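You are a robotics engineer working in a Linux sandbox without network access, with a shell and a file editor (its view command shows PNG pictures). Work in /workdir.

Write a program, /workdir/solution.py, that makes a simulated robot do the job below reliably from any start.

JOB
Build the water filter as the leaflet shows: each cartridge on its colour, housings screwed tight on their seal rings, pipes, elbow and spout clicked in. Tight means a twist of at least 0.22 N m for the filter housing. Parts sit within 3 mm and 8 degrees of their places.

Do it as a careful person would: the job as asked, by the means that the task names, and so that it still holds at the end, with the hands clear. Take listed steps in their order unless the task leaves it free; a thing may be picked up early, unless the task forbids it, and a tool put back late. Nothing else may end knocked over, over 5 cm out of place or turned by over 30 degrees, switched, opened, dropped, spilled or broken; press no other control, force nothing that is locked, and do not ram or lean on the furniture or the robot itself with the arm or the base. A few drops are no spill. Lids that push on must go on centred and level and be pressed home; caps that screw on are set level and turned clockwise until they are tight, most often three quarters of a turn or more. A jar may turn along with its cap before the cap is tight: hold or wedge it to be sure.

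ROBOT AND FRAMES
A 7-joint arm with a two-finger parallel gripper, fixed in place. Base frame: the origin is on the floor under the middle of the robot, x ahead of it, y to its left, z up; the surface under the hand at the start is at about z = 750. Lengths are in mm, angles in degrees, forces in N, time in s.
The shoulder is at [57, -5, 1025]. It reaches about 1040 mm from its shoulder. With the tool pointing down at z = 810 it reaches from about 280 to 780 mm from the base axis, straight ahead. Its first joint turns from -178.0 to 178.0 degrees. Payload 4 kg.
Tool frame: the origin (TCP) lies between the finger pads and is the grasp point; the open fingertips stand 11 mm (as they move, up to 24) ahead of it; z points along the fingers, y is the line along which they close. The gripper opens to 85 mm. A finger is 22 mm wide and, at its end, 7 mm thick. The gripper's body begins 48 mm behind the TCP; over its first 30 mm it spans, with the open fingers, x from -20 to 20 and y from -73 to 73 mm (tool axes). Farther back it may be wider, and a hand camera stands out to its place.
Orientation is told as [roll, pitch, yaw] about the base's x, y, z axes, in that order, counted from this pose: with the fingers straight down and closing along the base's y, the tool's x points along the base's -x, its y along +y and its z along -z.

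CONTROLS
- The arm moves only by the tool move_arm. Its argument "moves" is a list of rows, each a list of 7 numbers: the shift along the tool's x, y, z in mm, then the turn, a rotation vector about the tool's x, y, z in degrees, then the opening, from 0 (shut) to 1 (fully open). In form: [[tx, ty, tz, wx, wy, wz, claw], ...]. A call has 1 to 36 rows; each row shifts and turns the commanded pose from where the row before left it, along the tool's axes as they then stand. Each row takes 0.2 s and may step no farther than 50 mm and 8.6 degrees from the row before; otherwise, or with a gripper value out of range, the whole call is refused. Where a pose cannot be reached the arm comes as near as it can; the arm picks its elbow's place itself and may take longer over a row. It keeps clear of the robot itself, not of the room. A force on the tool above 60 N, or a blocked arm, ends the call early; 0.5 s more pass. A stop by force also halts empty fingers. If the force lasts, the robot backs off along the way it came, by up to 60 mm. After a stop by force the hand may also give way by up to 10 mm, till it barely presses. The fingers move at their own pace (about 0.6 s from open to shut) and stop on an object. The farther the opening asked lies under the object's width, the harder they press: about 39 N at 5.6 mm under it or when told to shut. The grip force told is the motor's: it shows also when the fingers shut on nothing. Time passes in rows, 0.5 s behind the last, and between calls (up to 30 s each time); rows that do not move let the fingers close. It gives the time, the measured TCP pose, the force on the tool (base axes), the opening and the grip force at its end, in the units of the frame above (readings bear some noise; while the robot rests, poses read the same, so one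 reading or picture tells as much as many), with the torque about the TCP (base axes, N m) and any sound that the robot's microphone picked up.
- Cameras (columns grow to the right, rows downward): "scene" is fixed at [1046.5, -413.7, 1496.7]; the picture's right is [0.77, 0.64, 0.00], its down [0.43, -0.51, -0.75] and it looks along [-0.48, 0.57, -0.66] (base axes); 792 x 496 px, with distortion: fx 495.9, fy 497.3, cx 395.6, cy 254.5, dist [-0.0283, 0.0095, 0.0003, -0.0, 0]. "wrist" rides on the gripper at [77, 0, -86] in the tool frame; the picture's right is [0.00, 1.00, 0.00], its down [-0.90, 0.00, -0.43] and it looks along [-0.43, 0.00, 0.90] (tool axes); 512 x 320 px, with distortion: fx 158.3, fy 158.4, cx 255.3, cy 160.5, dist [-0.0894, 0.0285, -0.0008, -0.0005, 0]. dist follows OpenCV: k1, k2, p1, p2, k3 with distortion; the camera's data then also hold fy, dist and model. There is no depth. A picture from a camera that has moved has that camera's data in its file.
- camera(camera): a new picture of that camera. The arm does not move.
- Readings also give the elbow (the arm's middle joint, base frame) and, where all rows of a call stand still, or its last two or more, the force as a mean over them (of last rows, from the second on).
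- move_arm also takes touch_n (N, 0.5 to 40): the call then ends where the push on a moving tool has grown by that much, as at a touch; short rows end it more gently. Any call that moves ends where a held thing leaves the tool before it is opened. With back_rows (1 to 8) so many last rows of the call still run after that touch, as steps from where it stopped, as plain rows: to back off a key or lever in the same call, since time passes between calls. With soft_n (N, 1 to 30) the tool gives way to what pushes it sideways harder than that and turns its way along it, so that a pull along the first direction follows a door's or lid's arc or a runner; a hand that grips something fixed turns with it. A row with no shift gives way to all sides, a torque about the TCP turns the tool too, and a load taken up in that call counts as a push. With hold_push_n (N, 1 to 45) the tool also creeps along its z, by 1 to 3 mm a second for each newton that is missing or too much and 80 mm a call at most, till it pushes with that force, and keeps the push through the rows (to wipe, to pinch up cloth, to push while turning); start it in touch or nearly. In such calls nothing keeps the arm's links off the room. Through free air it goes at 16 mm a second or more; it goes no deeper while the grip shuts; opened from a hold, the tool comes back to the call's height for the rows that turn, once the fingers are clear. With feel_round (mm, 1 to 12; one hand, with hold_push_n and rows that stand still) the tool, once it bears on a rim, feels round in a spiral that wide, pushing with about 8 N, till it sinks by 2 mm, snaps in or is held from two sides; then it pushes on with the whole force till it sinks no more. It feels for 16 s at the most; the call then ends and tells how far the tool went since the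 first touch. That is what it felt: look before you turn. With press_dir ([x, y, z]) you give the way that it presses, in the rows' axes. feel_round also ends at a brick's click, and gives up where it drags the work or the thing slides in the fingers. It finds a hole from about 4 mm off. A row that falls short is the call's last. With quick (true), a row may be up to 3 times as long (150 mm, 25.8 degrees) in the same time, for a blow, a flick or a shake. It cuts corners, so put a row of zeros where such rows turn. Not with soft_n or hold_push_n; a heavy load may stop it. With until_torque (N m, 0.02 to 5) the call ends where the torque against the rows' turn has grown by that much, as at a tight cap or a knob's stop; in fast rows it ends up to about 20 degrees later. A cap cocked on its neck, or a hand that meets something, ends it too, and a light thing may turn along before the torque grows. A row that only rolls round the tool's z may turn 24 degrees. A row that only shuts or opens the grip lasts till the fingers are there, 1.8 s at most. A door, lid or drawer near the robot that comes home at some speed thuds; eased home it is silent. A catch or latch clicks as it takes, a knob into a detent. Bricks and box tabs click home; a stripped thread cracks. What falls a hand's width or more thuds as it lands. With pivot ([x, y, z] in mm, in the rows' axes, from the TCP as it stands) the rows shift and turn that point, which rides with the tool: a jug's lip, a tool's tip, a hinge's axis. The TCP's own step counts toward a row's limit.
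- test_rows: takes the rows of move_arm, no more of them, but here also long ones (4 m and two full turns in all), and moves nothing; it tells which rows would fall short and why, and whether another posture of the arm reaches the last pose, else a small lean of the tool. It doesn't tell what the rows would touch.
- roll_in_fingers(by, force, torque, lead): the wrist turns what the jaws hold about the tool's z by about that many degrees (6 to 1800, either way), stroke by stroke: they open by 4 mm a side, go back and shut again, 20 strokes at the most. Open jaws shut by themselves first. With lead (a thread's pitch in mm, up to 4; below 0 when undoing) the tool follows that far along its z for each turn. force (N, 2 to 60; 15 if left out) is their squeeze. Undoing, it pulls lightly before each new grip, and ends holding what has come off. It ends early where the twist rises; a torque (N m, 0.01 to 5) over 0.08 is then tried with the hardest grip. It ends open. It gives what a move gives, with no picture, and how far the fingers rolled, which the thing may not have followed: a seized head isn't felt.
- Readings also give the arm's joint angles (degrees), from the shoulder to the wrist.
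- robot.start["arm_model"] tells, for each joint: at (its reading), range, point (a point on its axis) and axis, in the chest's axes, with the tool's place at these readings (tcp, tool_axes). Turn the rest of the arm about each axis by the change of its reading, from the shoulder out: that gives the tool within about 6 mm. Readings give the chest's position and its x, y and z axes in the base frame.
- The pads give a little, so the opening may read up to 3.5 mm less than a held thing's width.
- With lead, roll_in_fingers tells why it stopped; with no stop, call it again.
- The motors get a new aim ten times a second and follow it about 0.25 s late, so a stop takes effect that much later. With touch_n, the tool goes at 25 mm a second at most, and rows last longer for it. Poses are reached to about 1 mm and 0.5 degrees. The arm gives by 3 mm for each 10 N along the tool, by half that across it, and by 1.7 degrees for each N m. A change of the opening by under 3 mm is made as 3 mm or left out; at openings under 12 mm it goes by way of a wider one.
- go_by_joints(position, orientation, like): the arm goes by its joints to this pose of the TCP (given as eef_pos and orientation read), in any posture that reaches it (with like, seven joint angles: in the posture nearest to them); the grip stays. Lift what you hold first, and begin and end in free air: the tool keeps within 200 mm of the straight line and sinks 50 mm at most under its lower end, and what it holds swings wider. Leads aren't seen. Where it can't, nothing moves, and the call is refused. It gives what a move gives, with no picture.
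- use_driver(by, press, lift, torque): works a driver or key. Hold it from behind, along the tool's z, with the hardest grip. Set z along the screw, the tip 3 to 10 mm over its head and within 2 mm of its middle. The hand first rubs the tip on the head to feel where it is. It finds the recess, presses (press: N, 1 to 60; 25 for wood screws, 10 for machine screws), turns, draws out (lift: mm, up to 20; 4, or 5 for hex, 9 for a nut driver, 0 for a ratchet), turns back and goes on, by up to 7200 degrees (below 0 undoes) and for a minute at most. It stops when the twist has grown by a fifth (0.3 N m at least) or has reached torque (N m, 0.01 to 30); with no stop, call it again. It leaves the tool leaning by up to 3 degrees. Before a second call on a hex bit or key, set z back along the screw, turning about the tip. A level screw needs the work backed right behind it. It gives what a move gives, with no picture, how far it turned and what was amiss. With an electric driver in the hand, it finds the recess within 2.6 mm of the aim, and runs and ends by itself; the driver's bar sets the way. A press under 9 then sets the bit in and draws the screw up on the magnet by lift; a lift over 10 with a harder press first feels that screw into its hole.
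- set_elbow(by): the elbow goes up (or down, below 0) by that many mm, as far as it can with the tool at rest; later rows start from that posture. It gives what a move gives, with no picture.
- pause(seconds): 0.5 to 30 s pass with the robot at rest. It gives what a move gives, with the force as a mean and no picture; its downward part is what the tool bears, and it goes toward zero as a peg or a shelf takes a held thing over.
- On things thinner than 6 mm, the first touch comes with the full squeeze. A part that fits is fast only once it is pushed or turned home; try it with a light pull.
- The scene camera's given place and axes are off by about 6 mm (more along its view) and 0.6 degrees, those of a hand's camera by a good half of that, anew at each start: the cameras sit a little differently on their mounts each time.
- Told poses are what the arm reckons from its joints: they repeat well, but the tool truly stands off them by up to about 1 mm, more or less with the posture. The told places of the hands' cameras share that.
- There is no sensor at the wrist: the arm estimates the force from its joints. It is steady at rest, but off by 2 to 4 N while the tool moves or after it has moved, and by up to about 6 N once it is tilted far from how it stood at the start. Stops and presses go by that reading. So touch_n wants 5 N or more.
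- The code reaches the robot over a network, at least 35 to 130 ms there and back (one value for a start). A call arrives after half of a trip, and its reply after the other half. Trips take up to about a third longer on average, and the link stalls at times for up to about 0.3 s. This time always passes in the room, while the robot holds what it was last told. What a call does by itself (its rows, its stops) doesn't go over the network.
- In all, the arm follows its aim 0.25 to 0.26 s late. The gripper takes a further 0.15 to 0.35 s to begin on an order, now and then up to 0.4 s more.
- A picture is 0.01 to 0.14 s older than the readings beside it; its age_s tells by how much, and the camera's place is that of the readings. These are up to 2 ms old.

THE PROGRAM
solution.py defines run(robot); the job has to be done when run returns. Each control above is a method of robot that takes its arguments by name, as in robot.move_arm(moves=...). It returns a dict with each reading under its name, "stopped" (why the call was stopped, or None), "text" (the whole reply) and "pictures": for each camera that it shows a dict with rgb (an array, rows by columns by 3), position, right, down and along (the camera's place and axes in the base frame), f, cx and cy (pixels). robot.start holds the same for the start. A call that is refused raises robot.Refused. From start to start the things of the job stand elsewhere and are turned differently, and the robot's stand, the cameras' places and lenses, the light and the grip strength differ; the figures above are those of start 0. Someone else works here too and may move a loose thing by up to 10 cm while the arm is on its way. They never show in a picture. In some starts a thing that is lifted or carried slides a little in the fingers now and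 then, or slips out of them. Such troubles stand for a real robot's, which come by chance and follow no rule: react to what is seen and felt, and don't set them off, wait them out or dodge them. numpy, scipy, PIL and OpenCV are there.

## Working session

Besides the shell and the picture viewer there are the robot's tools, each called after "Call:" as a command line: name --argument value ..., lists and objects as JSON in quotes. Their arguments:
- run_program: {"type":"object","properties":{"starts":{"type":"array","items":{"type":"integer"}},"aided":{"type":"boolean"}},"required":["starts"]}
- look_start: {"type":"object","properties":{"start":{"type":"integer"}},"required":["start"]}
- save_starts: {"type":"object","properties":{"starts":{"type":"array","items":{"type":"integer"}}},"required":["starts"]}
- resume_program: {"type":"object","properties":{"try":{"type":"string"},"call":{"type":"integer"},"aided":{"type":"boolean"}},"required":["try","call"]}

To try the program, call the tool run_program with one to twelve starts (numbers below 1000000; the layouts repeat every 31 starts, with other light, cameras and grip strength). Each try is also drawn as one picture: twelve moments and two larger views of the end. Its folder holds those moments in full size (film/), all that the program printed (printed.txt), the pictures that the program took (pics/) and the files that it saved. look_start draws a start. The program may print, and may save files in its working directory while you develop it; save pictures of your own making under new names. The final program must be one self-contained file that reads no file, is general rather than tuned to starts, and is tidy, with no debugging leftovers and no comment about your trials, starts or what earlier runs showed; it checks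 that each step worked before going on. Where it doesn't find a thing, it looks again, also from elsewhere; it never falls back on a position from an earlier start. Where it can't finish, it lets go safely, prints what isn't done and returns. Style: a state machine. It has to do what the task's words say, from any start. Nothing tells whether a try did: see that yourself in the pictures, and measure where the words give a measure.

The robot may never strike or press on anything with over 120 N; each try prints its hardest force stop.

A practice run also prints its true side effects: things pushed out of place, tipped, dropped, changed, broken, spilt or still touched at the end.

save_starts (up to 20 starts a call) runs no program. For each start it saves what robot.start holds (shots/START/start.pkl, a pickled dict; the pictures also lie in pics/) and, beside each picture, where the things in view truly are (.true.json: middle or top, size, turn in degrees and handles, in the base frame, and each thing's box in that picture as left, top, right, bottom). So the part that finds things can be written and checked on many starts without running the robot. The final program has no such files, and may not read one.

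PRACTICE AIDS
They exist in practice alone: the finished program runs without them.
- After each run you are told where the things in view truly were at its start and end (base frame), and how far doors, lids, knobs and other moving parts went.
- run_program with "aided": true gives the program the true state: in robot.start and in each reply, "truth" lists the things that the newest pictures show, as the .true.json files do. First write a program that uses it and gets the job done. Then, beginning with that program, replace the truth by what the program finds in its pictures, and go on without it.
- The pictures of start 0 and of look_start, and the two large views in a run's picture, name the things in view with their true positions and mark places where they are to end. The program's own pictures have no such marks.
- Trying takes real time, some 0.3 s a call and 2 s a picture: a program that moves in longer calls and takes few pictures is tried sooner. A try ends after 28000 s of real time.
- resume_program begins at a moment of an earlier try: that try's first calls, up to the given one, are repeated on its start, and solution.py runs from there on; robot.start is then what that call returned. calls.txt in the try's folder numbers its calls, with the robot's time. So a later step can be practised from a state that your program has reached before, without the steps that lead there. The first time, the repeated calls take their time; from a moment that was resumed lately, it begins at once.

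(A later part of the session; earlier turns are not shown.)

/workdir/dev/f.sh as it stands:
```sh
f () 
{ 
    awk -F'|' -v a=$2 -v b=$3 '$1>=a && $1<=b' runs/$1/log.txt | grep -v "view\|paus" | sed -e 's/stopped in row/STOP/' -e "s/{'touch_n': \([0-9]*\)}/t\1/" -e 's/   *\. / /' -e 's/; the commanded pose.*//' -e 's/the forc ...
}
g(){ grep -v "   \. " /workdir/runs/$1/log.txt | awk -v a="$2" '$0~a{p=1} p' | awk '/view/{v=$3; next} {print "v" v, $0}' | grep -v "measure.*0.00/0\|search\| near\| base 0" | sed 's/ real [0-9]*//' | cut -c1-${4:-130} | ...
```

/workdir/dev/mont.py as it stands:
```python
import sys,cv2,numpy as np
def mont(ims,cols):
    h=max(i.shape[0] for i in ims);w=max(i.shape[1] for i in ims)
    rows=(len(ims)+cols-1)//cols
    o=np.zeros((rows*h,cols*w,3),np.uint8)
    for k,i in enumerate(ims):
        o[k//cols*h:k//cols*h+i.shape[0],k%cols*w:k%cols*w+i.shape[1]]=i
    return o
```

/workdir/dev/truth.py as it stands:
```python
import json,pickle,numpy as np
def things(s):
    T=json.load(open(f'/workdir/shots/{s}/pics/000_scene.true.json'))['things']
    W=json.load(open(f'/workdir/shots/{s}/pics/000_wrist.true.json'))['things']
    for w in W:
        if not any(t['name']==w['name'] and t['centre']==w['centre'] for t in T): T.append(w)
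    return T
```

View /workdir/runs/030_start12470/film.png

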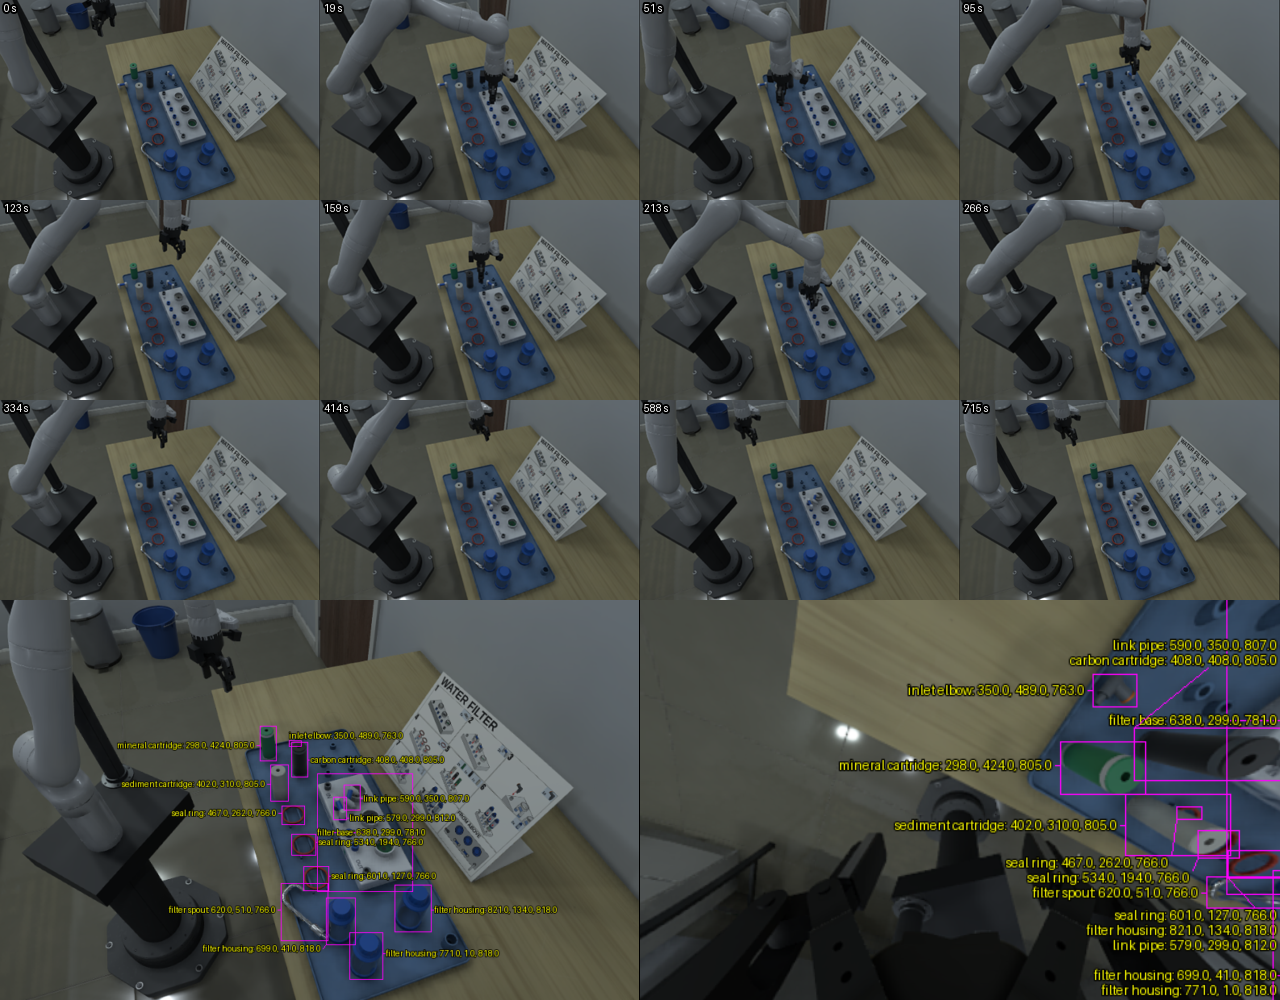

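```bash
cd /workdir && . dev/f.sh; g 030_start12485 "PLAN 1" 22 150; f 030_start12485 212 222; f 030_start12470 214 222; python3 dev/lv.py 2 030_start12470:43:f 030_start12485:43:f 030_start12470:62:60:590,350,807 030_start12470:63:60:590,350,807; cat dev/lib.py
```

```text
v 164|269 PLAN 1 pipe
v 164|269  plan pipe seat yaw 0 cost 1.3 w56 gc0.0 lean 0>0 r 655>599
v 164|269 PICK 1 pipe
v43 169|278  measure pipe 0.95/245 moved [0.2 -0.3 0.1] at [422.9 500.2 773.3] up [0.0, 0.0, 1.0]
v43 171|281 PRINT PICK: a move ended early: stopped in row 3: the force on the tool changed by as much as was asked; the commanded pose now lies on th
v43 171|281 RECOVER 1 pipe
v43 172|283 SURVEY 1 pipe
v53 204|317 NEXT_STEP 1 pipe
v53 204|317 LOCATE 1 pipe
v55 211|328  measure pipe 0.94/141 moved [-0.0 -0.1 -0.0] at [422.8 500.9 773.2] up [0.0, 0.0, 1.0]
v55 211|328 PLAN 1 pipe
v55 211|328  plan pipe seat yaw 0 cost 2.2 w56 gc1.1 lean 14>14 r 665>589
v55 211|328 PICK 1 pipe
v56 216|341  measure pipe 0.95/235 moved [0.0 -0.0 0.0] at [422.8 500.9 773.3] up [0.0, 0.0, 1.0]
v56 221|350 CARRY 1 pipe
v57 223|351  inhand 0.89/102    [-0.0 -0.1 -1.0 -0.3 -0.2 -0.2]
v57 223|351 DROP 0.0
v57 227|357 PRINT CARRY: the pipe slipped out of the fingers
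v57 227|357 RECOVER 1 pipe
v57 228|358 SURVEY 1 pipe
v67 260|396 NEXT_STEP 1 pipe
v67 260|396 LOCATE 1 pipe
212 move 1  p [456.5 414.0 918.7] F [1.0 0.9 1.7] Mz 0.08 w 66.3   
213 move 25  p [417.8 510.5 918.4] F [1.6 -1.0 0.5] Mz 0.16 w 66.3   
214 move 6 t15 p [425.3 524.7 834.6] F [1.8 -1.0 1.1] Mz 0.16 w 66.3   
216  measure pipe 0.95/235 moved [0.0 -0.0 0.0] at [422.8 500.9 773.3] up [0.0, 0.0, 1.0]
216  near 0.96/93 [0.0 -0.0 0.2]
217 move 2 t15 p [424.6 514.9 804.9] F [2.8 0.3 -0.2] Mz 0.28 w 66.3   
218 move 3 t9 p [424.4 511.8 791.6] F [1.6 0.4 1.5] Mz 0.05 w 66.3   
219 move 1  p [424.2 511.7 791.6] F [1.5 0.3 1.6] Mz 0.01 w 56.2   
220 move 2  p [424.2 511.7 791.6] F [1.5 0.3 1.5] Mz 0.02 w 56.2   
221 move 4 t11 p [424.4 511.4 811.7] F [3.0 -1.8 -0.2] Mz -0.25 w 56.2   
221 CARRY 1 pipe real 346
214 move 25  p [514.1 455.8 917.2] F [0.6 -0.5 -1.3] Mz 0.17 w 66.3   
215 move 6 t15 p [513.4 455.7 838.5] F [-0.2 0.0 -0.9] Mz 0.13 w 66.3   
217  measure pipe 0.94/246 moved [0.1 0.5 0.1] at [511.7 452.0 773.4] up [-0.0, 0.0, 1.0]
217  near 0.98/107 [0.1 0.3 0.3]
218 move 2 t15 p [514.8 458.2 807.2] F [-1.5 0.9 -1.8] Mz 0.19 w 66.3   
219 move 4 t9 p [514.3 458.5 793.3] F [-1.9 -0.1 -0.6] Mz 0.08 w 66.3   
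220 move 1  p [514.4 458.5 793.7] F [-1.7 0.0 -0.3] Mz 0.09 w 56.1   
221 move 2  p [514.4 458.5 793.7] F [-1.7 0.1 -0.2] Mz 0.08 w 56.1   
222 move 4 t11 p [514.2 458.1 813.9] F [-1.7 -0.7 -2.8] Mz -0.19 w 56.1   
222 CARRY 1 pipe real 323
import glob,sys,pickle,json,time
sys.path.insert(0,'/workdir/dev')
for f in sorted(glob.glob('/workdir/src/[a-z]_*.py')): exec(compile(open(f).read(),f,'exec'))
from mont import mont
from truth import things
np.set_printoptions(precision=2,suppress=True,linewidth=200)
def overlay(view,items,target,half,n=400,edges=(),gain=1.4):
    """undistorted crop aimed at target with model contours (items: list of (shape,T))"""
    P=view.pose; z=unit(target-P[:3,3]); x=unit(P[:3,0]-z*(z@P[:3,0])); y=np.cross(z,x)
    g=np.linspace(-half,half,n); G=target+g[None,:,None]*x+g[:,None,None]*y
    uv=view.project(G).astype(np.float32)
    im=cv2.convertScaleAbs(cv2.remap(np.ascontiguousarray(view.rgb[:,:,::-1]),uv,None,cv2.INTER_CUBIC),alpha=gain*150/np.exp(view.white[2]))
    D=np.linalg.norm(target-P[:3,3])
    def dot(r,c):
        q=np.c_[r@x,r@y]/(r@z)[:,None]*D; q=(q+half)/(2*half)*(n-1)
        for u in q:
            if abs(u).max()<5000: cv2.circle(im,(int(u[0]*16),int(u[1]*16)),16,c,-1,cv2.LINE_AA,4)
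    for sh,T in items:
        pts=visible_contours(view,sh,T)[0]
        if len(pts): dot(apply(T,pts)-P[:3,3],(0,255,255))
    for e in edges:
        if len(e.pixels): dot(view.rays(e.pixels),(0,0,255))
    return im
def tpose(t,z=None):
    c=np.array(t['centre'],float)
    if z is not None: c[2]=z
    return shift(c)@turn(Z,t['yaw'])
def hand_mask_rough(v):
    v.free[186:]=0; v.free[186:255,205:305]=1
def mkview(d,white=None):
    v=View(dict(right=d['told'][:3,0],down=d['told'][:3,1],along=d['told'][:3,2],position=d['told'][:3,3],f=d['focus'][0],fy=d['focus'][1],cx=d['centre'][0],cy=d['centre'][1],dist=d['lens'],rgb=d['rgb']),[] if white is None else [white]*3)
    v.pose=d['pose']; v.tool=d['tool']; v.width=d['width']; v.name=d.get('name'); v.d=d; mask_hand(v,v.tool,v.width); return v
class FakeEye(Eye):
    def __init__(s): s.correction=np.eye(4)
    def place(s,v): v.pose=v.told@s.correction
def recal(V,cal,B0):
    e=FakeEye(); B=e.calibrate(cal,B0)
    for v in V: e.place(v)
    return B,e.correction
```

```bash
cd /workdir && cat src/e_hand.py src/f_arm.py
```

```text
# ---------------------------------------------------------------------------------------------- the hand

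FULL_WIDTH, SHUT = 85.0, 2.5


def fingertip(width):
    """How far the fingertips stand ahead of the TCP: the fingers swing forward as they close."""
    return 11 + 0.95 * (np.sqrt(57.15 ** 2 - (width / 2 - 4.9) ** 2) - 43.04)


def finger_boxes(width):
    """Boxes (lowest corner, highest corner) round both fingers in the tool frame; the pads come first."""
    half, tip = width / 2, fingertip(width)
    boxes = []
    for x, inner, outer, back, front in (
            (11, half, half + 7.5, tip - 20, tip),
            (7.5, half + 5, half + 12.5, tip - 20, tip - 4),
            (11, half, half + 13, tip - 38, tip - 20),
            (14, half + 2, half + 22, tip - 46, tip - 34),
            (20, half + 2, half + 32, tip - 60, tip - 42),
            (20, min(half + 2, 0.5 * half + 6), max(half + 32, 58 + 0.3 * half), -95, tip - 60)):
        boxes += [((-x, inner, back), (x, outer, front)), ((-x, -outer, back), (x, -inner, front))]
    return np.array(boxes)


BODY_BOXES = np.array([
    ((-22, -38, -100), (22, 38, -60)),       # palm
    ((-40, -42, -150), (40, 42, -96)),       # gripper housing
    ((-47, -47, -340), (47, 47, -140)),      # wrist
    ((60, -22, -122), (100, 22, -78)),       # hand camera
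    ((30, -15, -140), (80, 15, -102)),       # its bracket
    ((30, -48, -200), (90, 48, -143)),       # sensor head on the wrist
    ((-60, -26, -140), (-30, 26, -88)),      # block opposite the camera
], float)


def hand_boxes(width):
    return np.vstack([finger_boxes(width), BODY_BOXES])


BOX_MARGINS = np.repeat([1.0, 0.3, 2.0, 3.0, 4.0, 5.0, 8.0], [2] * 6 + [len(BODY_BOXES)])
OWN_MARGINS = np.repeat([-0.5, 5.0], [12, len(BODY_BOXES)])  # toward the part that the hand comes for


def box_corners(boxes):
    picks = np.array([[i, j, k] for i in (0, 1) for j in (0, 1) for k in (0, 1)])
    return boxes[:, picks, np.arange(3)]


def box_distance(boxes, points):
    """The distance from each box to the nearest of the points; negative if one is inside."""
    if not len(points):
        return np.full(len(boxes), np.inf)
    gap = np.maximum(boxes[:, None, 0] - points, points - boxes[:, None, 1])
    return (np.linalg.norm(np.maximum(gap, 0), axis=2) + np.minimum(gap.max(2), 0)).min(1)


def mask_hand(view, tool, width):
    """Mark the pixels that the hand covers."""
    view.free[:] = 1
    for corners in box_corners(np.vstack([finger_boxes(width), BODY_BOXES[:1]])):
        points = np.vstack([(corners[:, None] * (1 - k) + corners * k).reshape(-1, 3) for k in (0, 0.25, 0.5)])
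        outline = cv2.convexHull(np.int32(view.project(apply(tool, points)) * 8))
        cv2.fillConvexPoly(view.free, outline, 0, shift=3)
    view.free = cv2.erode(view.free, np.ones((3, 3), np.uint8))


# ---------------------------------------------------------------------------------------------- the arm

POINTING_DOWN = np.diag([-1.0, 1.0, -1.0])
ROWS_PER_CALL = 36
SWIVELS = np.array([0, 15, -15, 30, -30, 45, -45, 60, -60])


class Trouble(Exception):
    """A step did not go as planned; the state machine decides what to do next."""


def spin(axis, angles):
    """Rotation matrices about one coordinate axis."""
    angles = np.radians(np.atleast_1d(angles))
    i, j = (axis + 1) % 3, (axis + 2) % 3
    out = np.zeros((len(angles), 3, 3))
    out[:, axis, axis] = 1
    out[:, i, i] = out[:, j, j] = np.cos(angles)
    out[:, j, i], out[:, i, j] = np.sin(angles), -np.sin(angles)
    return out


class Kinematics:
    """The arm as a ball-jointed shoulder, an elbow and a ball-jointed wrist; good to about 2 degrees."""

    def __init__(self, start):
        model = start['arm_model']
        points = np.array(model['point'])
        self.shoulder = np.array(start['chest position']) + [*points[0, :2], points[1, 2]]
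        self.upper, self.fore, self.hand = np.linalg.norm(np.diff([*points[1::2], model['tcp']], axis=0), axis=1)
        self.low, self.high = np.array(model['range']).T
        self.span = self.upper + self.fore - 8

    def stretch(self, T):
        """How far the wrist is from the shoulder."""
        return np.linalg.norm(T[..., :3, 3] - self.hand * T[..., :3, 2] - self.shoulder, axis=-1)

    def within_reach(self, T):
        """The pose, drawn in level toward the robot as far as the arm's length and its wrist's range demand."""
        wrist = T[:3, 3] - self.hand * T[:3, 2] - self.shoulder
        allowed = np.sqrt(max((self.span - 5) ** 2 - wrist[2] ** 2, 0))
        inward = -heading(bearing(wrist))
        drawn = [shift((max(0.0, np.hypot(*wrist[:2]) - allowed) + more) * inward) @ T for more in range(0, 180, 30)]
        return next((each for each in drawn if self.postures(each)[1].any()), drawn[0])

    def postures(self, T):
        """Joint angles for a pose, one row for each swivel of the elbow; and which rows are within range."""
        distance = self.stretch(T)
        if not 250 < distance < self.span:
            return np.zeros((len(SWIVELS), 7)), np.zeros(len(SWIVELS), bool)
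        wrist = T[:3, 3] - self.hand * T[:3, 2] - self.shoulder
        line = wrist / distance
        up = unit(Z - line * line[2])
        along = (self.upper ** 2 - self.fore ** 2 + distance ** 2) / (2 * distance)
        swivel = np.radians(SWIVELS)[:, None]
        elbow = along * line + np.sqrt(self.upper ** 2 - along ** 2) * (np.cos(swivel) * up + np.sin(swivel) * np.cross(line, up))
        frame, joints = np.tile(np.eye(3), (len(SWIVELS), 1, 1)), []
        for link, sense in ((elbow / self.upper, 1), ((wrist - elbow) / self.fore, -1), (T[:3, 2] + 0 * elbow, -1)):
            local = np.einsum('nji,nj->ni', frame, link)
            swing, bend = np.degrees(np.arctan2(local[:, 1], local[:, 0])), np.degrees(np.arccos(np.clip(local[:, 2], -1, 1)))
            joints += [sense * swing, bend]
            frame = frame @ spin(2, swing) @ spin(1, bend)
        local = T[:3, 0] @ frame
        joints = np.c_[np.transpose(joints), wrap(180 - np.degrees(np.arctan2(local[:, 1], local[:, 0])))]
        margin = np.array([10, 4, 25, 4, 25, 4, 15])
        return joints, ((joints > self.low + margin) & (joints < self.high - margin)).all(1) & (joints[:, 5] > 15)

    def solve(self, *poses):
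        """Joint angles for poses that follow each other without the wrist turning over; None if there are none."""
        solved = [self.postures(T) for T in poses]
        joints, good = np.array([s[0] for s in solved]), np.array([s[1] for s in solved]).all(0)
        good &= (np.abs(np.diff(joints, axis=0)) < 120).all((0, 2))
        return joints[:, good.argmax()] if good.any() else None

    def forward(self, joints):
        """The tool's poses for rows of joint angles."""
        q = np.atleast_2d(joints).T
        upper = spin(2, q[0]) @ spin(1, q[1])
        fore = upper @ spin(2, -q[2]) @ spin(1, q[3])
        out = np.tile(np.eye(4), (q.shape[1], 1, 1))
        out[:, :3, :3] = fore @ spin(2, -q[4]) @ spin(1, q[5]) @ spin(2, 180 - q[6])
        out[:, :3, 3] = self.shoulder + self.upper * upper[..., 2] + self.fore * fore[..., 2] + self.hand * out[:, :3, 2]
        return out


def straight(start, end, step=40.0, angle=7.5):
    """Evenly spaced poses after `start` up to `end`."""
    change = untwist(inverse(start) @ end)
    count = int(max(1, np.ceil(np.linalg.norm(change[:3]) / step), np.ceil(np.linalg.norm(change[3:]) / angle)))
    return [start @ twist(change * k / count) for k in range(1, count + 1)]


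def pointing(position, azimuth, lean=0.0):
    """The tool pointing down with its camera toward a bearing, and with its fingers leaning that way."""
    return shift(position) @ turn(Z, azimuth + 180) @ pose(POINTING_DOWN) @ turn(Y, lean)


def raised(T, height):
    return shift(0, 0, height) @ T


def backed(T, distance):
    return T @ shift(0, 0, -distance)


class Arm:
    """Moves the tool through poses and keeps the latest readings.

    `tool` is the measured pose and `aim` the commanded one. At rest in free air the aim is set to the measured pose,
    so that the next move makes up for the arm's standing error.
    """

    GIVE, BEND = 0.12, 0.2  # mm for each newton: to yield to a force from the side; that the arm bends outward under a push

    def __init__(self, robot):
        self.robot = robot
        self.kinematics = Kinematics(robot.start)
        self.sounds, self.opening, self.borne = '', FULL_WIDTH, 0.0
        self.read(robot.start)

    def read(self, reply, aim=None):
        rotation = Rotation.from_euler('xyz', reply['orientation'], degrees=True).as_matrix()
        self.tool = pose(rotation @ POINTING_DOWN, reply['eef_pos'])
        self.joints = np.array(reply['joint angles'], float)
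        self.force = np.array(reply.get('mean force', reply['wrist_force']), float)
        self.torque = np.array(reply['wrist_torque'], float)
        self.width, self.stopped = reply['grip_width'], reply['stopped']
        self.aim = self.tool if aim is None or self.stopped else aim
        self.sounds += str(reply.get('heard', ''))

    def follow(self, poses, rest=0, **options):
        """Pass through the poses and stand still for some rows; tells whether the tool got there unhindered."""
        angle = 25.0 if options.get('quick') else 8.4
        poses = [T for a, b in zip([self.aim, *poses], poses) for T in straight(a, b, 48, angle)] + poses[-1:] * rest
        while poses:
            chunk, poses = poses[:ROWS_PER_CALL], poses[ROWS_PER_CALL:]
            rows = [[*untwist(inverse(a) @ b).tolist(), self.opening / FULL_WIDTH] for a, b in zip([self.aim, *chunk], chunk)]
            self.read(self.robot.move_arm(moves=rows, **options), chunk[-1])
            miss = untwist(inverse(chunk[-1]) @ self.tool)
            if self.stopped or np.linalg.norm(miss[:3]) > 10 or np.linalg.norm(miss[3:]) > 4:
                self.aim = self.aim if np.linalg.norm(self.force) > 10 else self.tool
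                return False
        return True

    def move(self, target, step=40.0, rest=0, **options):
        arrived = self.follow(straight(self.aim, target, step), rest, **options)
        brushed = self.opening > 0 and 'left the tool' in (self.stopped or '')
        return self.follow(straight(self.aim, target, step), rest, **options) if brushed else arrived

    def rise(self, height, **options):
        return self.move(raised(self.aim, height), **options)

    def set_opening(self, width):
        self.opening = float(np.clip(width, 0, FULL_WIDTH))
        self.follow([self.aim])

    def settle(self):
        """Come to rest in free air; returns the force that is read there."""
        self.read(self.robot.pause(seconds=0.5))
        self.borne = 0.0
        return self.force

    def step_under(self, load, height, push):
        """Step up or down, yield to the load's sideways part, and make up for the arm's bending under a push."""
        aside = self.GIVE * load * [1, 1, 0] * (abs(load[2]) > 2.5) + self.BEND * (self.borne - push) * heading(bearing(self.tool[:3, 3]))
        self.borne = push
        self.move(shift(aside + height * Z) @ self.aim, 4, rest=2)

    def unload(self, free):
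        """Yield until the tool hardly presses or pulls."""
        for _ in range(4):
            load = self.force - free
            if abs(load[2]) < 3:
                return
            self.step_under(load, 0.5 * (load[2] - 1), 0.0)

    def sink(self, goal, free, firmest, until):
        """Go down in short steps until the tool is so far above the goal or pushes that hard."""
        heard = len(self.sounds)
        for _ in range(24):
            load = self.force - free
            if self.tool[2, 3] - goal[2, 3] < until or load[2] > firmest or 'snap' in self.sounds[heard:]:
                break
            self.step_under(load, -3, load[2] + 2 if load[2] > 2.5 else 0.0)
        return self.tool[2, 3] - goal[2, 3] < until

    def rock(self, pivot, radius):
        """Circle round and twist a little, to ease what the tool holds into an opening."""
        circle = [about(pivot, shift(radius * heading(angle)) @ turn(Z, 1.5 * heading(2 * angle)[1])) for angle in range(0, 721, 60)]
        self.follow([T @ self.aim for T in circle] + [self.aim], rest=2)

    def go_by_joints(self, target, joints):
        angles = Rotation.from_matrix(target[:3, :3] @ POINTING_DOWN).as_euler('xyz', degrees=True)
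        try:
            self.read(self.robot.go_by_joints(position=target[:3, 3].tolist(), orientation=angles.tolist(), like=joints.tolist()))
        except self.robot.Refused:
            return False
        return not self.stopped


class Eye:
    """The hand camera, with the correction of its mount."""

    def __init__(self, arm):
        self.arm = arm
        self.whites = []
        self.told_mount = inverse(arm.tool) @ View(arm.robot.start['pictures']['wrist'], []).told
        self.correction = np.eye(4)

    @property
    def mount(self):
        return self.told_mount @ self.correction

    def look(self):
        self.arm.settle()
        view = View(self.arm.robot.camera(camera='wrist')['pictures']['wrist'], self.whites)
        view.width = self.arm.width
        self.place(view)
        return view

    def place(self, view):
        view.pose, view.tool = view.told @ self.correction, view.told @ inverse(self.told_mount)
        mask_hand(view, view.tool, view.width)

    def calibrate(self, views, base):
        """Find the mount's correction and the base's pose together, from views of the base from several sides."""
        slack = np.r_[20, 20, 0.1, 0.05, 0.05, 5, 5, 5, 8, 0.6, 0.6, 0.6, np.tile([0.3] * 3 + [0.04] * 3, len(views))]
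        state = np.zeros(len(slack))

        def cameras(state):
            return [view.told @ twist(state[6:12]) @ twist(own) for view, own in zip(views, state[12:].reshape(-1, 6))]

        for reach in (9, 7, 5, 4, 3, 2, 2):
            for view, camera in zip(views, cameras(state)):
                view.pose = camera
            found = [find_edges(view, BASE, base @ twist(state), reach) for view in views]

            def errors(state):
                return np.concatenate([softened(edge_errors(edges, base @ twist(state), camera), reach / 4) * np.sqrt(edges.weights) * 2
                                       for edges, camera in zip(found, cameras(state))] + [state / slack])

            state = least_squares(errors, state, max_nfev=5, x_scale=slack).x
        self.correction = twist(state[6:12])
        for view in views:
            self.place(view)
        return base @ twist(state)
```

```bash
cd /workdir && grep -h "PRINT" runs/02[2-9]*/log.txt runs/030*/log.txt | sed -e 's/^[0-9|]* PRINT //' -e 's/stopped in row [0-9]*/stopped/' | cut -c1-80 | sort | uniq -c | sort -rn | head -30; grep -l "PRINT.*ended early" runs/02[2-9]*/log.txt | while read f; do grep -B1 "PRINT.*ended early" $f | sed -e "s#^#${f:5:14} #" -e 's/stopped in row/STOP/' | cut -c1-150; done | grep -v PRINT | grep -v -- "--$"
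```

```text
     29 The water filter is built.
     15 PLAN: the spout cannot be taken
     13 CHECK: the seal ring is not in its seat
     12 LOCATE: a seal ring is no longer where it was
     10 CARRY: the seal ring slipped out of the fingers
      8 FIND_KIT: a move ended early: out of reach
      7 RECOVER: a move ended early: out of reach
      7 PICK: a move ended early: stopped: the force on the tool changed by as much as w
      7 CARRY: the pipe slipped out of the fingers
      6 CHECK: the spout is not in its seat
      5 CARRY: the part sits too badly in the fingers
      5 CARRY: the elbow slipped out of the fingers
      4 Not done: spout
      4 Not done: seal ring
      4 FLATTEN: the seal ring has been tried too often
      4 CARRY: the housing slipped out of the fingers
      3 SURVEY: no spout is found
      3 SURVEY: no pipe is found
      3 SURVEY: no elbow is found
      3 SEAT: the carbon cartridge does not go into its seat
      3 PICK: the fingers closed to 0 mm, not on the spout
      2 PICK: the fingers closed to 10 mm, not on the spout
      2 CARRY: the spout slipped out of the fingers
      2 CARRY: the sediment cartridge slipped out of the fingers
      2 CARRY: the mineral cartridge slipped out of the fingers
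      2 CARRY: the carbon cartridge slipped out of the fingers
      1 WIPE: the seal ring has been tried too often
      1 SWIVEL: a move ended early: out of reach
      1 SEAT: the spout does not go into its seat
      1 SCREW: the housing has been tried too often
022_start148/l 832|1197    . move 19 {'quick': False} p [724.5 226.9 930.7] F [-2.9 0.0 1.8] Mz -0.10 w 46.5   
023_start125/l 880|1253    . move 1  p [865.3 167.8 804.1] F [0.6 1.2 -0.1] Mz -0.02 w 19.9 STOP 1: the force on the tool passed its limit at 60 N (th
023_start125/l 928|1324    . move 4 {'touch_n': 9} p [870.4 169.7 806.3] F [1.3 -1.2 1.8] Mz 0.00 w 19.6 STOP 3: the force on the tool changed by as m
023_start125/l 977|1398    . move 3 {'touch_n': 9} p [888.1 170.3 793.2] F [3.0 -1.6 -1.5] Mz 0.20 w 23.2 STOP 2: the force on the tool changed by as 
023_start127/l 910|1428    . move 10 {'touch_n': 15} p [874.8 -22.2 859.1] F [0.0 -1.7 3.6] Mz 0.21 w 19.9   ['out of reach, approached as far as the 
023_start127/l 914|1438    . move 10 {'touch_n': 15} p [874.0 -22.4 859.4] F [1.6 -1.2 2.4] Mz 0.45 w 19.9   ['out of reach, approached as far as the 
023_start127/l 918|1448    . move 10 {'touch_n': 15} p [874.4 -22.9 858.7] F [-0.4 -1.3 0.7] Mz 0.20 w 19.9   ['out of reach, approached as far as the
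023_start127/l 922|1459    . move 10 {'touch_n': 15} p [872.0 -22.2 865.9] F [-2.6 -0.6 2.5] Mz 0.23 w 19.9   ['out of reach, approached as far as the
023_start127/l 926|1470    . move 10 {'touch_n': 15} p [874.3 -22.4 860.2] F [0.8 -2.6 0.6] Mz 0.19 w 19.9   ['out of reach, approached as far as the 
023_start127/l 930|1482    . move 10 {'touch_n': 15} p [874.1 -22.7 858.8] F [-1.6 -2.5 0.9] Mz 0.28 w 19.9   ['out of reach, approached as far as the
023_start127/l 934|1494    . move 10 {'touch_n': 15} p [874.7 -21.7 858.1] F [-0.2 -1.7 3.5] Mz 0.30 w 19.9   ['out of reach, approached as far as the
023_start127/l 938|1505    . move 10 {'touch_n': 15} p [871.6 -22.6 866.2] F [-0.9 -1.0 2.6] Mz 0.23 w 19.9   ['out of reach, approached as far as the
025_start3101/ 148|287    . move 3 {'touch_n': 9} p [856.8 259.9 791.1] F [-2.2 0.1 1.8] Mz 0.05 w 14.8 STOP 3: the force on the tool changed by as mu
025_start3101/ 417|813    . move 4 {'touch_n': 9} p [843.6 170.5 794.0] F [-0.8 -3.5 2.5] Mz 0.31 w 21.5 STOP 3: the force on the tool changed by as m
025_start3110/ 21|46    . move 2  p [1.0 -82.9 994.7] F [0.0 -1.4 -1.6] Mz -0.04 w 85.2   
025_start3110/ 111|193    . move 2  p [-17.0 199.5 984.6] F [1.4 -2.1 -0.4] Mz -0.15 w 85.2   
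025_start3110/ 142|242    . move 2  p [-11.0 190.6 980.9] F [0.2 0.2 0.9] Mz -0.02 w 85.2   
025_start3110/ 173|292    . move 2  p [-16.8 201.4 983.8] F [0.3 0.0 0.8] Mz -0.04 w 85.2   
025_start3110/ 219|379    . move 2  p [-21.9 70.0 1001.7] F [0.5 -0.5 -3.7] Mz 0.05 w 85.2   ["out of reach, approached as far as the arm can: row 1 (
025_start3110/ 263|471    . move 2  p [41.1 133.6 1015.5] F [0.0 1.0 -2.1] Mz -0.02 w 85.2   
025_start3110/ 294|526    . move 2  p [-11.7 190.5 980.4] F [0.7 -0.4 0.2] Mz -0.06 w 85.2   
025_start3110/ 328|583    . move 2  p [4.1 -73.1 933.3] F [0.6 0.3 -1.3] Mz 0.09 w 85.2   ["out of reach, approached as far as the arm can: row 1 (row
```

View /workdir/dev/z.png

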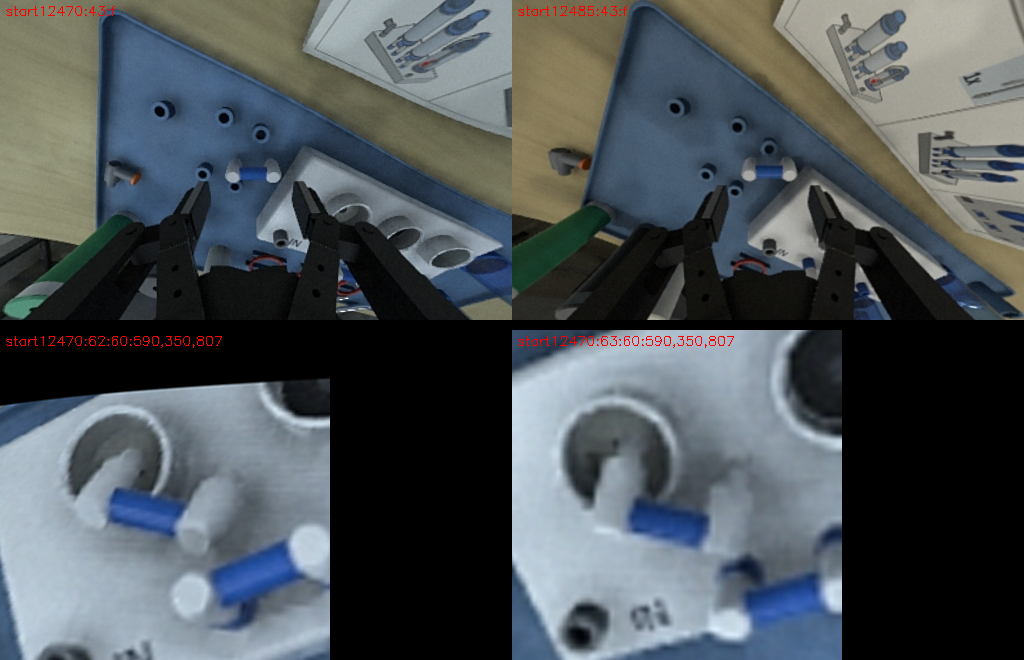

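```bash
cd /workdir && grep " search" runs/030_start12470/log.txt | sed -n '/^261/,$p' | head -26 | cut -c1-190; cat src/d_view.py | sed -n 100,253p
```

```text
        """The same view with the pixels left out that convex pieces (arrays of points) cover."""
        view = copy(self)
        view.free, view.screens = self.free.copy(), list(screens)
        for points in pieces:
            points = points[(points - self.pose[:3, 3]) @ self.pose[:3, 2] > 5]
            if len(points):
                outline = cv2.convexHull(np.int32(self.project(points) * 8))
                cv2.fillConvexPoly(view.free, outline, 0, shift=3)
                cv2.polylines(view.free, [outline], True, 0, 2, shift=3)
        return view


# ---------------------------------------------------------------------------------------------- fitting

FAR, NEAR = (6, 5, 4, 3, 2, 2), (4, 3, 2, 2)  # how many pixels away the edges are sought, round after round

# weights: how clearly an edge was found; contrasts: how well the colours on its two sides can be told apart
Edges = namedtuple('Edges', 'view points pixels normals weights contrasts sections')

# support: the share of the sought edges that was found in place, where those that cannot show count little;
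# proof: the same share, where they count fully, only edges with a change of colour are taken as found, and the colours must fit
Fit = namedtuple('Fit', 'pose support proof sought')


def visible_contours(view, shape, T):
    """Points where the shape's colour should end in a view: places, pixels, outward normals, rods and the colours beyond."""
    eye = apply(inverse(T), view.pose[:3, 3])
    pixel_size = np.linalg.norm(eye - shape.middle) / view.focus[0]
    points, tangents, rods = shape.contours(eye, max(2.0 * pixel_size, shape.reach / 40))
    colours = shape.colour[rods]
    depth = np.linalg.norm(points - eye, axis=1)
    aside = unit(np.cross(tangents, points - eye)) * (depth / view.focus[0])[:, None]
    probes = [shape.cast(eye, unit(points + step * aside - eye))[1] for step in (-1.5, -0.4, 0.4, 1.5)]
    keep = (probes[0] == probes[1]) & (probes[2] == probes[3]) & (probes[1] != probes[2])
    keep &= shape.cast(eye, unit(points - eye))[0] > depth - 3
    for (screen, place), step in product(view.screens, (-1.5, 1.5)):
        relative = inverse(place) @ T
        keep &= screen.cast(apply(relative, eye), unit(points + step * aside - eye) @ relative[:3, :3].T)[0] > depth - 1.5
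    flip = probes[2] == colours
    keep &= (flip | (probes[1] == colours)) & (colours < SHADE)
    beyond = np.where(flip, probes[1], probes[2])[keep]
    aside = np.where(flip[:, None], -aside, aside)[keep]
    points, tangents, rods = points[keep], tangents[keep], rods[keep]
    world = apply(T, points)
    pixels = view.project(world)
    along = unit(view.project(apply(T, points + 0.1 * tangents)) - pixels)
    normals = along[:, ::-1] * [1, -1]
    normals *= np.sign(((view.project(apply(T, points + aside)) - pixels) * normals).sum(1))[:, None]
    keep = np.ones(len(points), bool)
    if len(points):
        keep = view.shows(pixels[:, None] + normals[:, None] * [[-2], [2]]).all(1)
    return points[keep], pixels[keep], normals[keep], rods[keep], beyond[keep]


def find_edges(view, shape, T, reach):
    """Search across the shape's expected contours, up to `reach` pixels, for the true ones."""
    points, pixels, normals, rods, beyond = visible_contours(view, shape, T)
    colours, sections = shape.colour[rods], shape.section[rods]
    if not len(points):
        return Edges(view, points, pixels, normals, np.zeros(0), np.zeros(0), sections)
    steps = np.arange(-2 * reach - 6, 2 * reach + 7) / 2
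    lines = pixels[:, None] + steps[None, :, None] * normals[:, None]
    along = normals[:, None, ::-1] * [1, -1]
    image = view.rgb.astype(np.float32) / np.exp(view.white[2])
    profile = sum(view.sample(image, lines + side * along) for side in (-0.8, 0, 0.8)) / 3
    on_white = (colours == CHROME) & (view.sample(view.match[WHITE], lines[:, -8:]).min(1) > 0.6)
    shiny = (colours == CHROME) & ~on_white
    profile[shiny] *= 0.55 / (profile[shiny].mean(2, keepdims=True) + 0.02)  # highlights would outshine the true edges
    change = np.zeros_like(profile)
    change[:, 1:-1] = profile[:, 2:] - profile[:, :-2]
    grey = change.mean(2, keepdims=True)
    slope = np.sqrt(grey[..., 0] ** 2 + 4 * ((change - grey) ** 2).sum(2))
    inside = np.zeros(lines.shape[:2], np.float32)
    for colour in np.unique(colours):
        inside[colours == colour] = view.sample(view.match[colour], lines[colours == colour])
    if (beyond == SHADE).any():
        inside[beyond == SHADE] = 1 - view.sample(view.match[SHADE], lines[beyond == SHADE])
    if on_white.any():
        inside[on_white] = np.minimum(2 * view.sample(view.match[SHADE], lines[on_white]), 1)
    inner, outer = (cv2.filter2D(inside, -1, np.array([[1] * 4 + [0] * 7], np.float32)[:, ::side] / 4) for side in (1, -1))
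    alike = np.minimum(inner, outer)
    score = np.sqrt(slope) * (inner - alike) + 0.3 * np.sqrt(np.maximum(slope - 0.08, 0)) * alike
    mirrors = shiny & (np.abs(shape.axis[rods] @ T[2, :3]) > 0.8)  # upright chrome takes the colours of the ground
    score[mirrors] = np.maximum(score[mirrors], 0.4 * np.sqrt(np.maximum(slope[mirrors] - 0.04, 0)))
    score *= view.shows(lines) * (np.abs(steps) <= reach)
    best = (score * np.exp(-0.5 * (steps / reach) ** 2)).argmax(1)
    rows = np.arange(len(points))
    best = np.clip(best, 3, len(steps) - 4)
    strength = score[rows, best]
    best += slope[rows[:, None], best[:, None] + np.arange(-2, 3)].argmax(1) - 2
    before, peak, after = (slope[rows, best + k] for k in (-1, 0, 1))
    offset = steps[best] + 0.25 * np.clip((before - after) / np.minimum(before - 2 * peak + after, -1e-6), -1, 1)
    contrasts = ramp(alike[:, len(steps) // 2], 0.9, 0.6)
    return Edges(view, points, pixels + offset[:, None] * normals, normals, ramp(strength, 0.02, 0.15), contrasts, sections)


def edge_errors(edges, T, camera=None):
    return ((edges.view.project(apply(T, edges.points), camera) - edges.pixels) * edges.normals).sum(1)


def softened(errors, scale):
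    """Errors whose squares grow only slowly beyond `scale`, so that false edges count little."""
    return np.sign(errors) * scale * np.sqrt(np.log1p((errors / scale) ** 2))


def colour_share(shape, T, views):
    """How much of the shape's picture has the colours that it should have."""
    points, matches = np.vstack(shape.cores), [np.zeros(1)]
    for view in views:
        eye, pixels = apply(inverse(T), view.pose[:3, 3]), view.project(apply(T, points))[None]
        colours = np.where(view.shows(pixels)[0], shape.cast(eye, unit(points - eye))[1], NOTHING)
        matches += [view.sample(view.match[colour], pixels)[0, colours == colour] for colour in set(shape.colour) - {SHADE, CLEAR}]
    return np.concatenate(matches).mean()


def fit_pose(shape, guess, views, slack, reaches=FAR, frame=None, nudge=np.zeros(6)):
    """Fit a shape to its edges in the views.

    slack tells how far the pose is expected to differ from the guess: shifts along and turns about the axes of
    `frame` (by default level, at the shape's middle). The search begins `nudge` away from the guess.
    """
    frame = shift(apply(guess, shape.middle)) if frame is None else frame
    relative, slack = inverse(frame) @ guess, np.r_[slack, 0.6 if CHROME in shape.colour else 0.15]
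    state = np.r_[nudge, 0.0]  # the last entry is how much wider than the shape its picture is, in pixels
    found = []

    def errors(state):
        T = frame @ twist(state) @ relative
        return np.concatenate([edge_errors(edges, T) + state[6] for edges in found])

    for reach in reaches:
        found = [find_edges(view, shape, frame @ twist(state) @ relative, reach) for view in views]
        weights = np.concatenate([edges.weights for edges in found])
        if np.count_nonzero(weights) < 6:
            return Fit(guess, 0.0, 0.0, len(weights))
        for _ in range(3):
            now = errors(state)
            slopes = np.array([(errors(state + step) - now) / 0.05 for step in 0.05 * np.eye(7)]).T
            trust = weights / (1 + (now / (0.25 * reach)) ** 2) / 0.6 ** 2
            stiffness = (slopes.T * trust) @ slopes + np.diag(slack ** -2.0)
            state = state - np.linalg.solve(stiffness, (slopes.T * trust) @ now + state / slack ** 2)
    sections, contrasts = np.concatenate([edges.sections for edges in found]), np.concatenate([edges.contrasts for edges in found])
    agreeing = np.sqrt(weights) * (np.abs(errors(state)) < 1.0)

    def share(hits, counts):
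        """The share of hits, held down by the section that has the fewest."""
        overall = hits.sum() / counts.sum()
        return float(np.sqrt(overall * ((np.bincount(sections, hits) + 3 * overall) / (np.bincount(sections, counts) + 3)).min()))

    T = frame @ twist(state) @ relative
    proof = share(agreeing * contrasts, np.ones(len(agreeing))) * ramp(colour_share(shape, T, views), 0.55, 0.82)
    return Fit(T, share(agreeing, np.maximum(agreeing, 0.25 + 0.75 * contrasts)), proof, len(agreeing))
```

```bash
cd /workdir && grep " search" runs/030_start12470/log.txt | sed -n 1,200p | awk -F'|' '$1>240' | head -22 | cut -c1-190; ls runs/030_start12470/v | tr '\n' ' ' | cut -c1-100; grep -n "view" runs/030_start12470/log.txt | awk -F'[:|]' '$2>229 && $2<325' | awk '{print $NF}' | tr '\n' ' '
```

```text
267|366  search pipe (False, 0) []
267|366  search pipe (True, 0) ['0.31[581.8 349.6 804.2]', '0.26[780.0 433.9 805.9]', '0.13[786.1 428.9 801.6]', '0.12[634.9 249.8 798.5]']
321|422  search pipe (False, 0) []
321|422  search pipe (True, 0) ['0.30[589.1 350.2 807.5]', '0.14[793.4 412.0 803.0]', '0.11[788.2 428.3 798.2]', '0.11[788.7 430.8 800.4]']
321|422  search pipe (False, 12) []
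321|422  search pipe (True, 12) ['0.33[589.4 350.3 807.9]', '0.32[589.6 350.3 808.1]', '0.32[589.6 350.3 808.1]', '0.31[585.2 350.2 804.8]']
321|422  search pipe (False, 24) ['0.00[254.4 383.6 769.5]', '0.00[254.5 383.7 770.4]', '0.00[311.5 329.9 784.1]', '0.00[311.2 329.8 783.8]']
321|422  search pipe (True, 24) ['0.34[589.6 350.3 808.1]', '0.33[589.6 350.3 808.1]', '0.32[588.6 350.3 807.3]', '0.23[580.7 348.2 804.2]']
321|422  search pipe (False, 40) []
321|422  search pipe (True, 40) ['0.33[589.5 350.3 807.9]', '0.33[589.4 350.3 807.9]', '0.19[574.3 347.7 806.8]', '0.18[574.2 347.6 806.8]']
321|422  search pipe (False, 60) []
321|422  search pipe (True, 60) ['0.33[589.5 350.3 808.0]', '0.32[589.5 350.3 808.0]', '0.17[574.0 347.7 807.0]', '0.16[774.7 448.3 818.6]']
359|497  search pipe (False, 0) []
359|497  search pipe (True, 0) ['0.33[589.2 350.5 807.7]', '0.17[785.2 430.1 800.7]', '0.15[780.2 436.2 804.7]', '0.14[658.9 221.6 795.8]']
413|557  search pipe (False, 0) []
413|557  search pipe (True, 0) ['0.28[587.7 349.6 806.0]', '0.15[793.3 412.0 803.6]', '0.11[788.7 430.4 801.1]', '0.10[787.2 428.1 799.5]']
413|557  search pipe (False, 12) []
413|557  search pipe (True, 12) ['0.33[589.4 350.2 808.2]', '0.32[589.6 350.2 808.3]', '0.32[589.6 350.2 808.2]', '0.32[589.6 350.2 808.2]']
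413|557  search pipe (False, 24) []
413|557  search pipe (True, 24) ['0.34[589.4 350.2 808.2]', '0.33[589.6 350.2 808.3]', '0.33[589.6 350.2 808.3]', '0.23[582.1 349.5 804.1]']
413|557  search pipe (False, 40) []
413|557  search pipe (True, 40) ['0.33[589.5 350.2 808.2]', '0.33[589.5 350.2 808.1]', '0.31[589.6 350.2 808.3]', '0.16[574.2 347.6 806.5]']
1.pkl 10.pkl 100.pkl 101.pkl 102.pkl 103.pkl 104.pkl 105.pkl 106.pkl 107.pkl 108.pkl 109.pkl 11.pkl 
58 59 60 61 62 63 64 65 66 67 68 69 70 71 72 73 74 75 76 77 78 79 80 81 82 83 84 85 86 87 
```

```bash
cd /workdir && grep "PRINT\|SLID" runs/02[2346]*/log.txt | grep -v "is built" | sed -e 's#runs/##' -e 's#/log.txt##' | cut -c1-110 | grep -v "start127.*RECOVER\|start165\|start187"
```

```text
022_start129:541|751 PRINT PICK: the housing slipped out of the fingers
022_start148:832|1197 PRINT SCREW: a move ended early: out of reach
023_start125:880|1253 PRINT PICK: a move ended early: stopped in row 1: the force on the tool passed its limit
023_start125:928|1324 PRINT PICK: a move ended early: stopped in row 3: the force on the tool changed by as mu
023_start125:977|1398 PRINT PICK: a move ended early: stopped in row 2: the force on the tool changed by as mu
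023_start127:836|1319  inhand 0.53/87 loose 0.73 again 0.66 0.78 SLID [-5.2 0.4 1.0 -0.9 9.2 -0.4]
023_start127:836|1319 PRINT CARRY: the part sits too badly in the fingers
023_start127:906|1417  inhand 0.55/86 loose 0.79 again 0.60 0.74 SLID [-4.8 0.2 -1.7 -0.6 17.5 -0.1]
023_start127:906|1417 PRINT CARRY: the part sits too badly in the fingers
023_start127:934|1494 PRINT Not done: spout
023_start127:938|1505 PRINT GIVE_UP: a move ended early: out of reach
023_start140:292|434 PRINT CARRY: the seal ring slipped out of the fingers
023_start140:912|1335  inhand 0.34/91 loose 0.84 again 0.23 0.49 SLID [1.1 -0.4 -8.7 -3.3 3.5 1.3]
023_start140:912|1335 PRINT CARRY: the part sits too badly in the fingers
023_start140:913|1336 PRINT RECOVER: the spout slipped out of the fingers
023_start140:1004|1502  inhand 0.41/90 loose 0.60 again 0.33 0.47 SLID [-5.7 0.4 1.4 -0.9 25.6 -0.2]
023_start140:1004|1502 PRINT CARRY: the part sits too badly in the fingers
023_start140:1077|1604  inhand 0.44/91 loose 0.62 again 0.31 0.61 SLID [-0.8 0.3 -6.0 -1.6 23.4 -0.6]
023_start140:1077|1604 PRINT CARRY: the part sits too badly in the fingers
023_start140:1202|1795 PRINT CHECK: the spout is not in its seat
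023_start140:1412|2112 PRINT SEAT: the spout does not go into its seat
023_start145:557|805 PRINT SEAT: the carbon cartridge does not go into its seat
023_start145:625|895  inhand 0.30/74 loose 0.73 again 0.27 0.67 SLID [-12.0 0.2 1.4 0.5 -32.8 1.8]
023_start145:729|1021 PRINT SEAT: the carbon cartridge does not go into its seat
023_start145:802|1124 PRINT PICK: the carbon cartridge slipped out of the fingers
023_start145:857|1194  inhand 0.59/133 loose 0.80 again 0.61 0.88 SLID [-9.9 0.1 9.9 -0.3 -1.5 0.3]
023_start145:942|1332 PRINT SEAT: the carbon cartridge does not go into its seat
023_start145:1391|2040  inhand 0.50/234 loose 0.68 again 0.49 0.61 SLID [2.4 0.2 -0.1 -2.2 -2.3 0.0]
023_start145:1429|2107  inhand 0.29/94 loose 0.55 again 0.32 0.60 SLID [-1.1 0.6 -2.5 -1.1 4.6 -1.4]
023_start150:889|1323  inhand 0.63/85 loose 0.80 again 0.62 0.80 SLID [-4.3 0.1 3.0 -0.4 7.8 -0.1]
023_start150:940|1423  inhand 0.47/84 loose 0.85 again 0.32 0.73 SLID [-3.3 0.2 -0.6 -0.5 -4.6 -0.1]
024_start157:812|1178 PRINT PICK: the spout slipped out of the fingers
024_start157:922|1342 PRINT CHECK: the spout is not in its seat
024_start159:198|311 PRINT CARRY: the elbow slipped out of the fingers
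024_start159:418|662 PRINT CARRY: the seal ring slipped out of the fingers
024_start159:990|1495 PRINT CHECK: the spout is not in its seat
024_start162:843|1252 PRINT CARRY: the spout slipped out of the fingers
024_start168:198|293 PRINT CARRY: the elbow slipped out of the fingers
024_start168:500|680 PRINT CHECK: the seal ring is not in its seat
026_start201:511|687  inhand 0.69/67 loose 0.95 again 0.66 0.91 SLID [1.2 0.3 9.4 -0.2 0.4 -0.1]
026_start204:161|260 PRINT CARRY: the elbow slipped out of the fingers
026_start206:159|245 PRINT PICK: the fingers closed to 0 mm, not on the elbow
026_start213:363|561 PRINT CHECK: the seal ring is not in its seat
026_start214:871|1273 PRINT PICK: the fingers closed to 10 mm, not on the spout
026_start214:922|1344 PRINT PICK: the fingers closed to 10 mm, not on the spout
```

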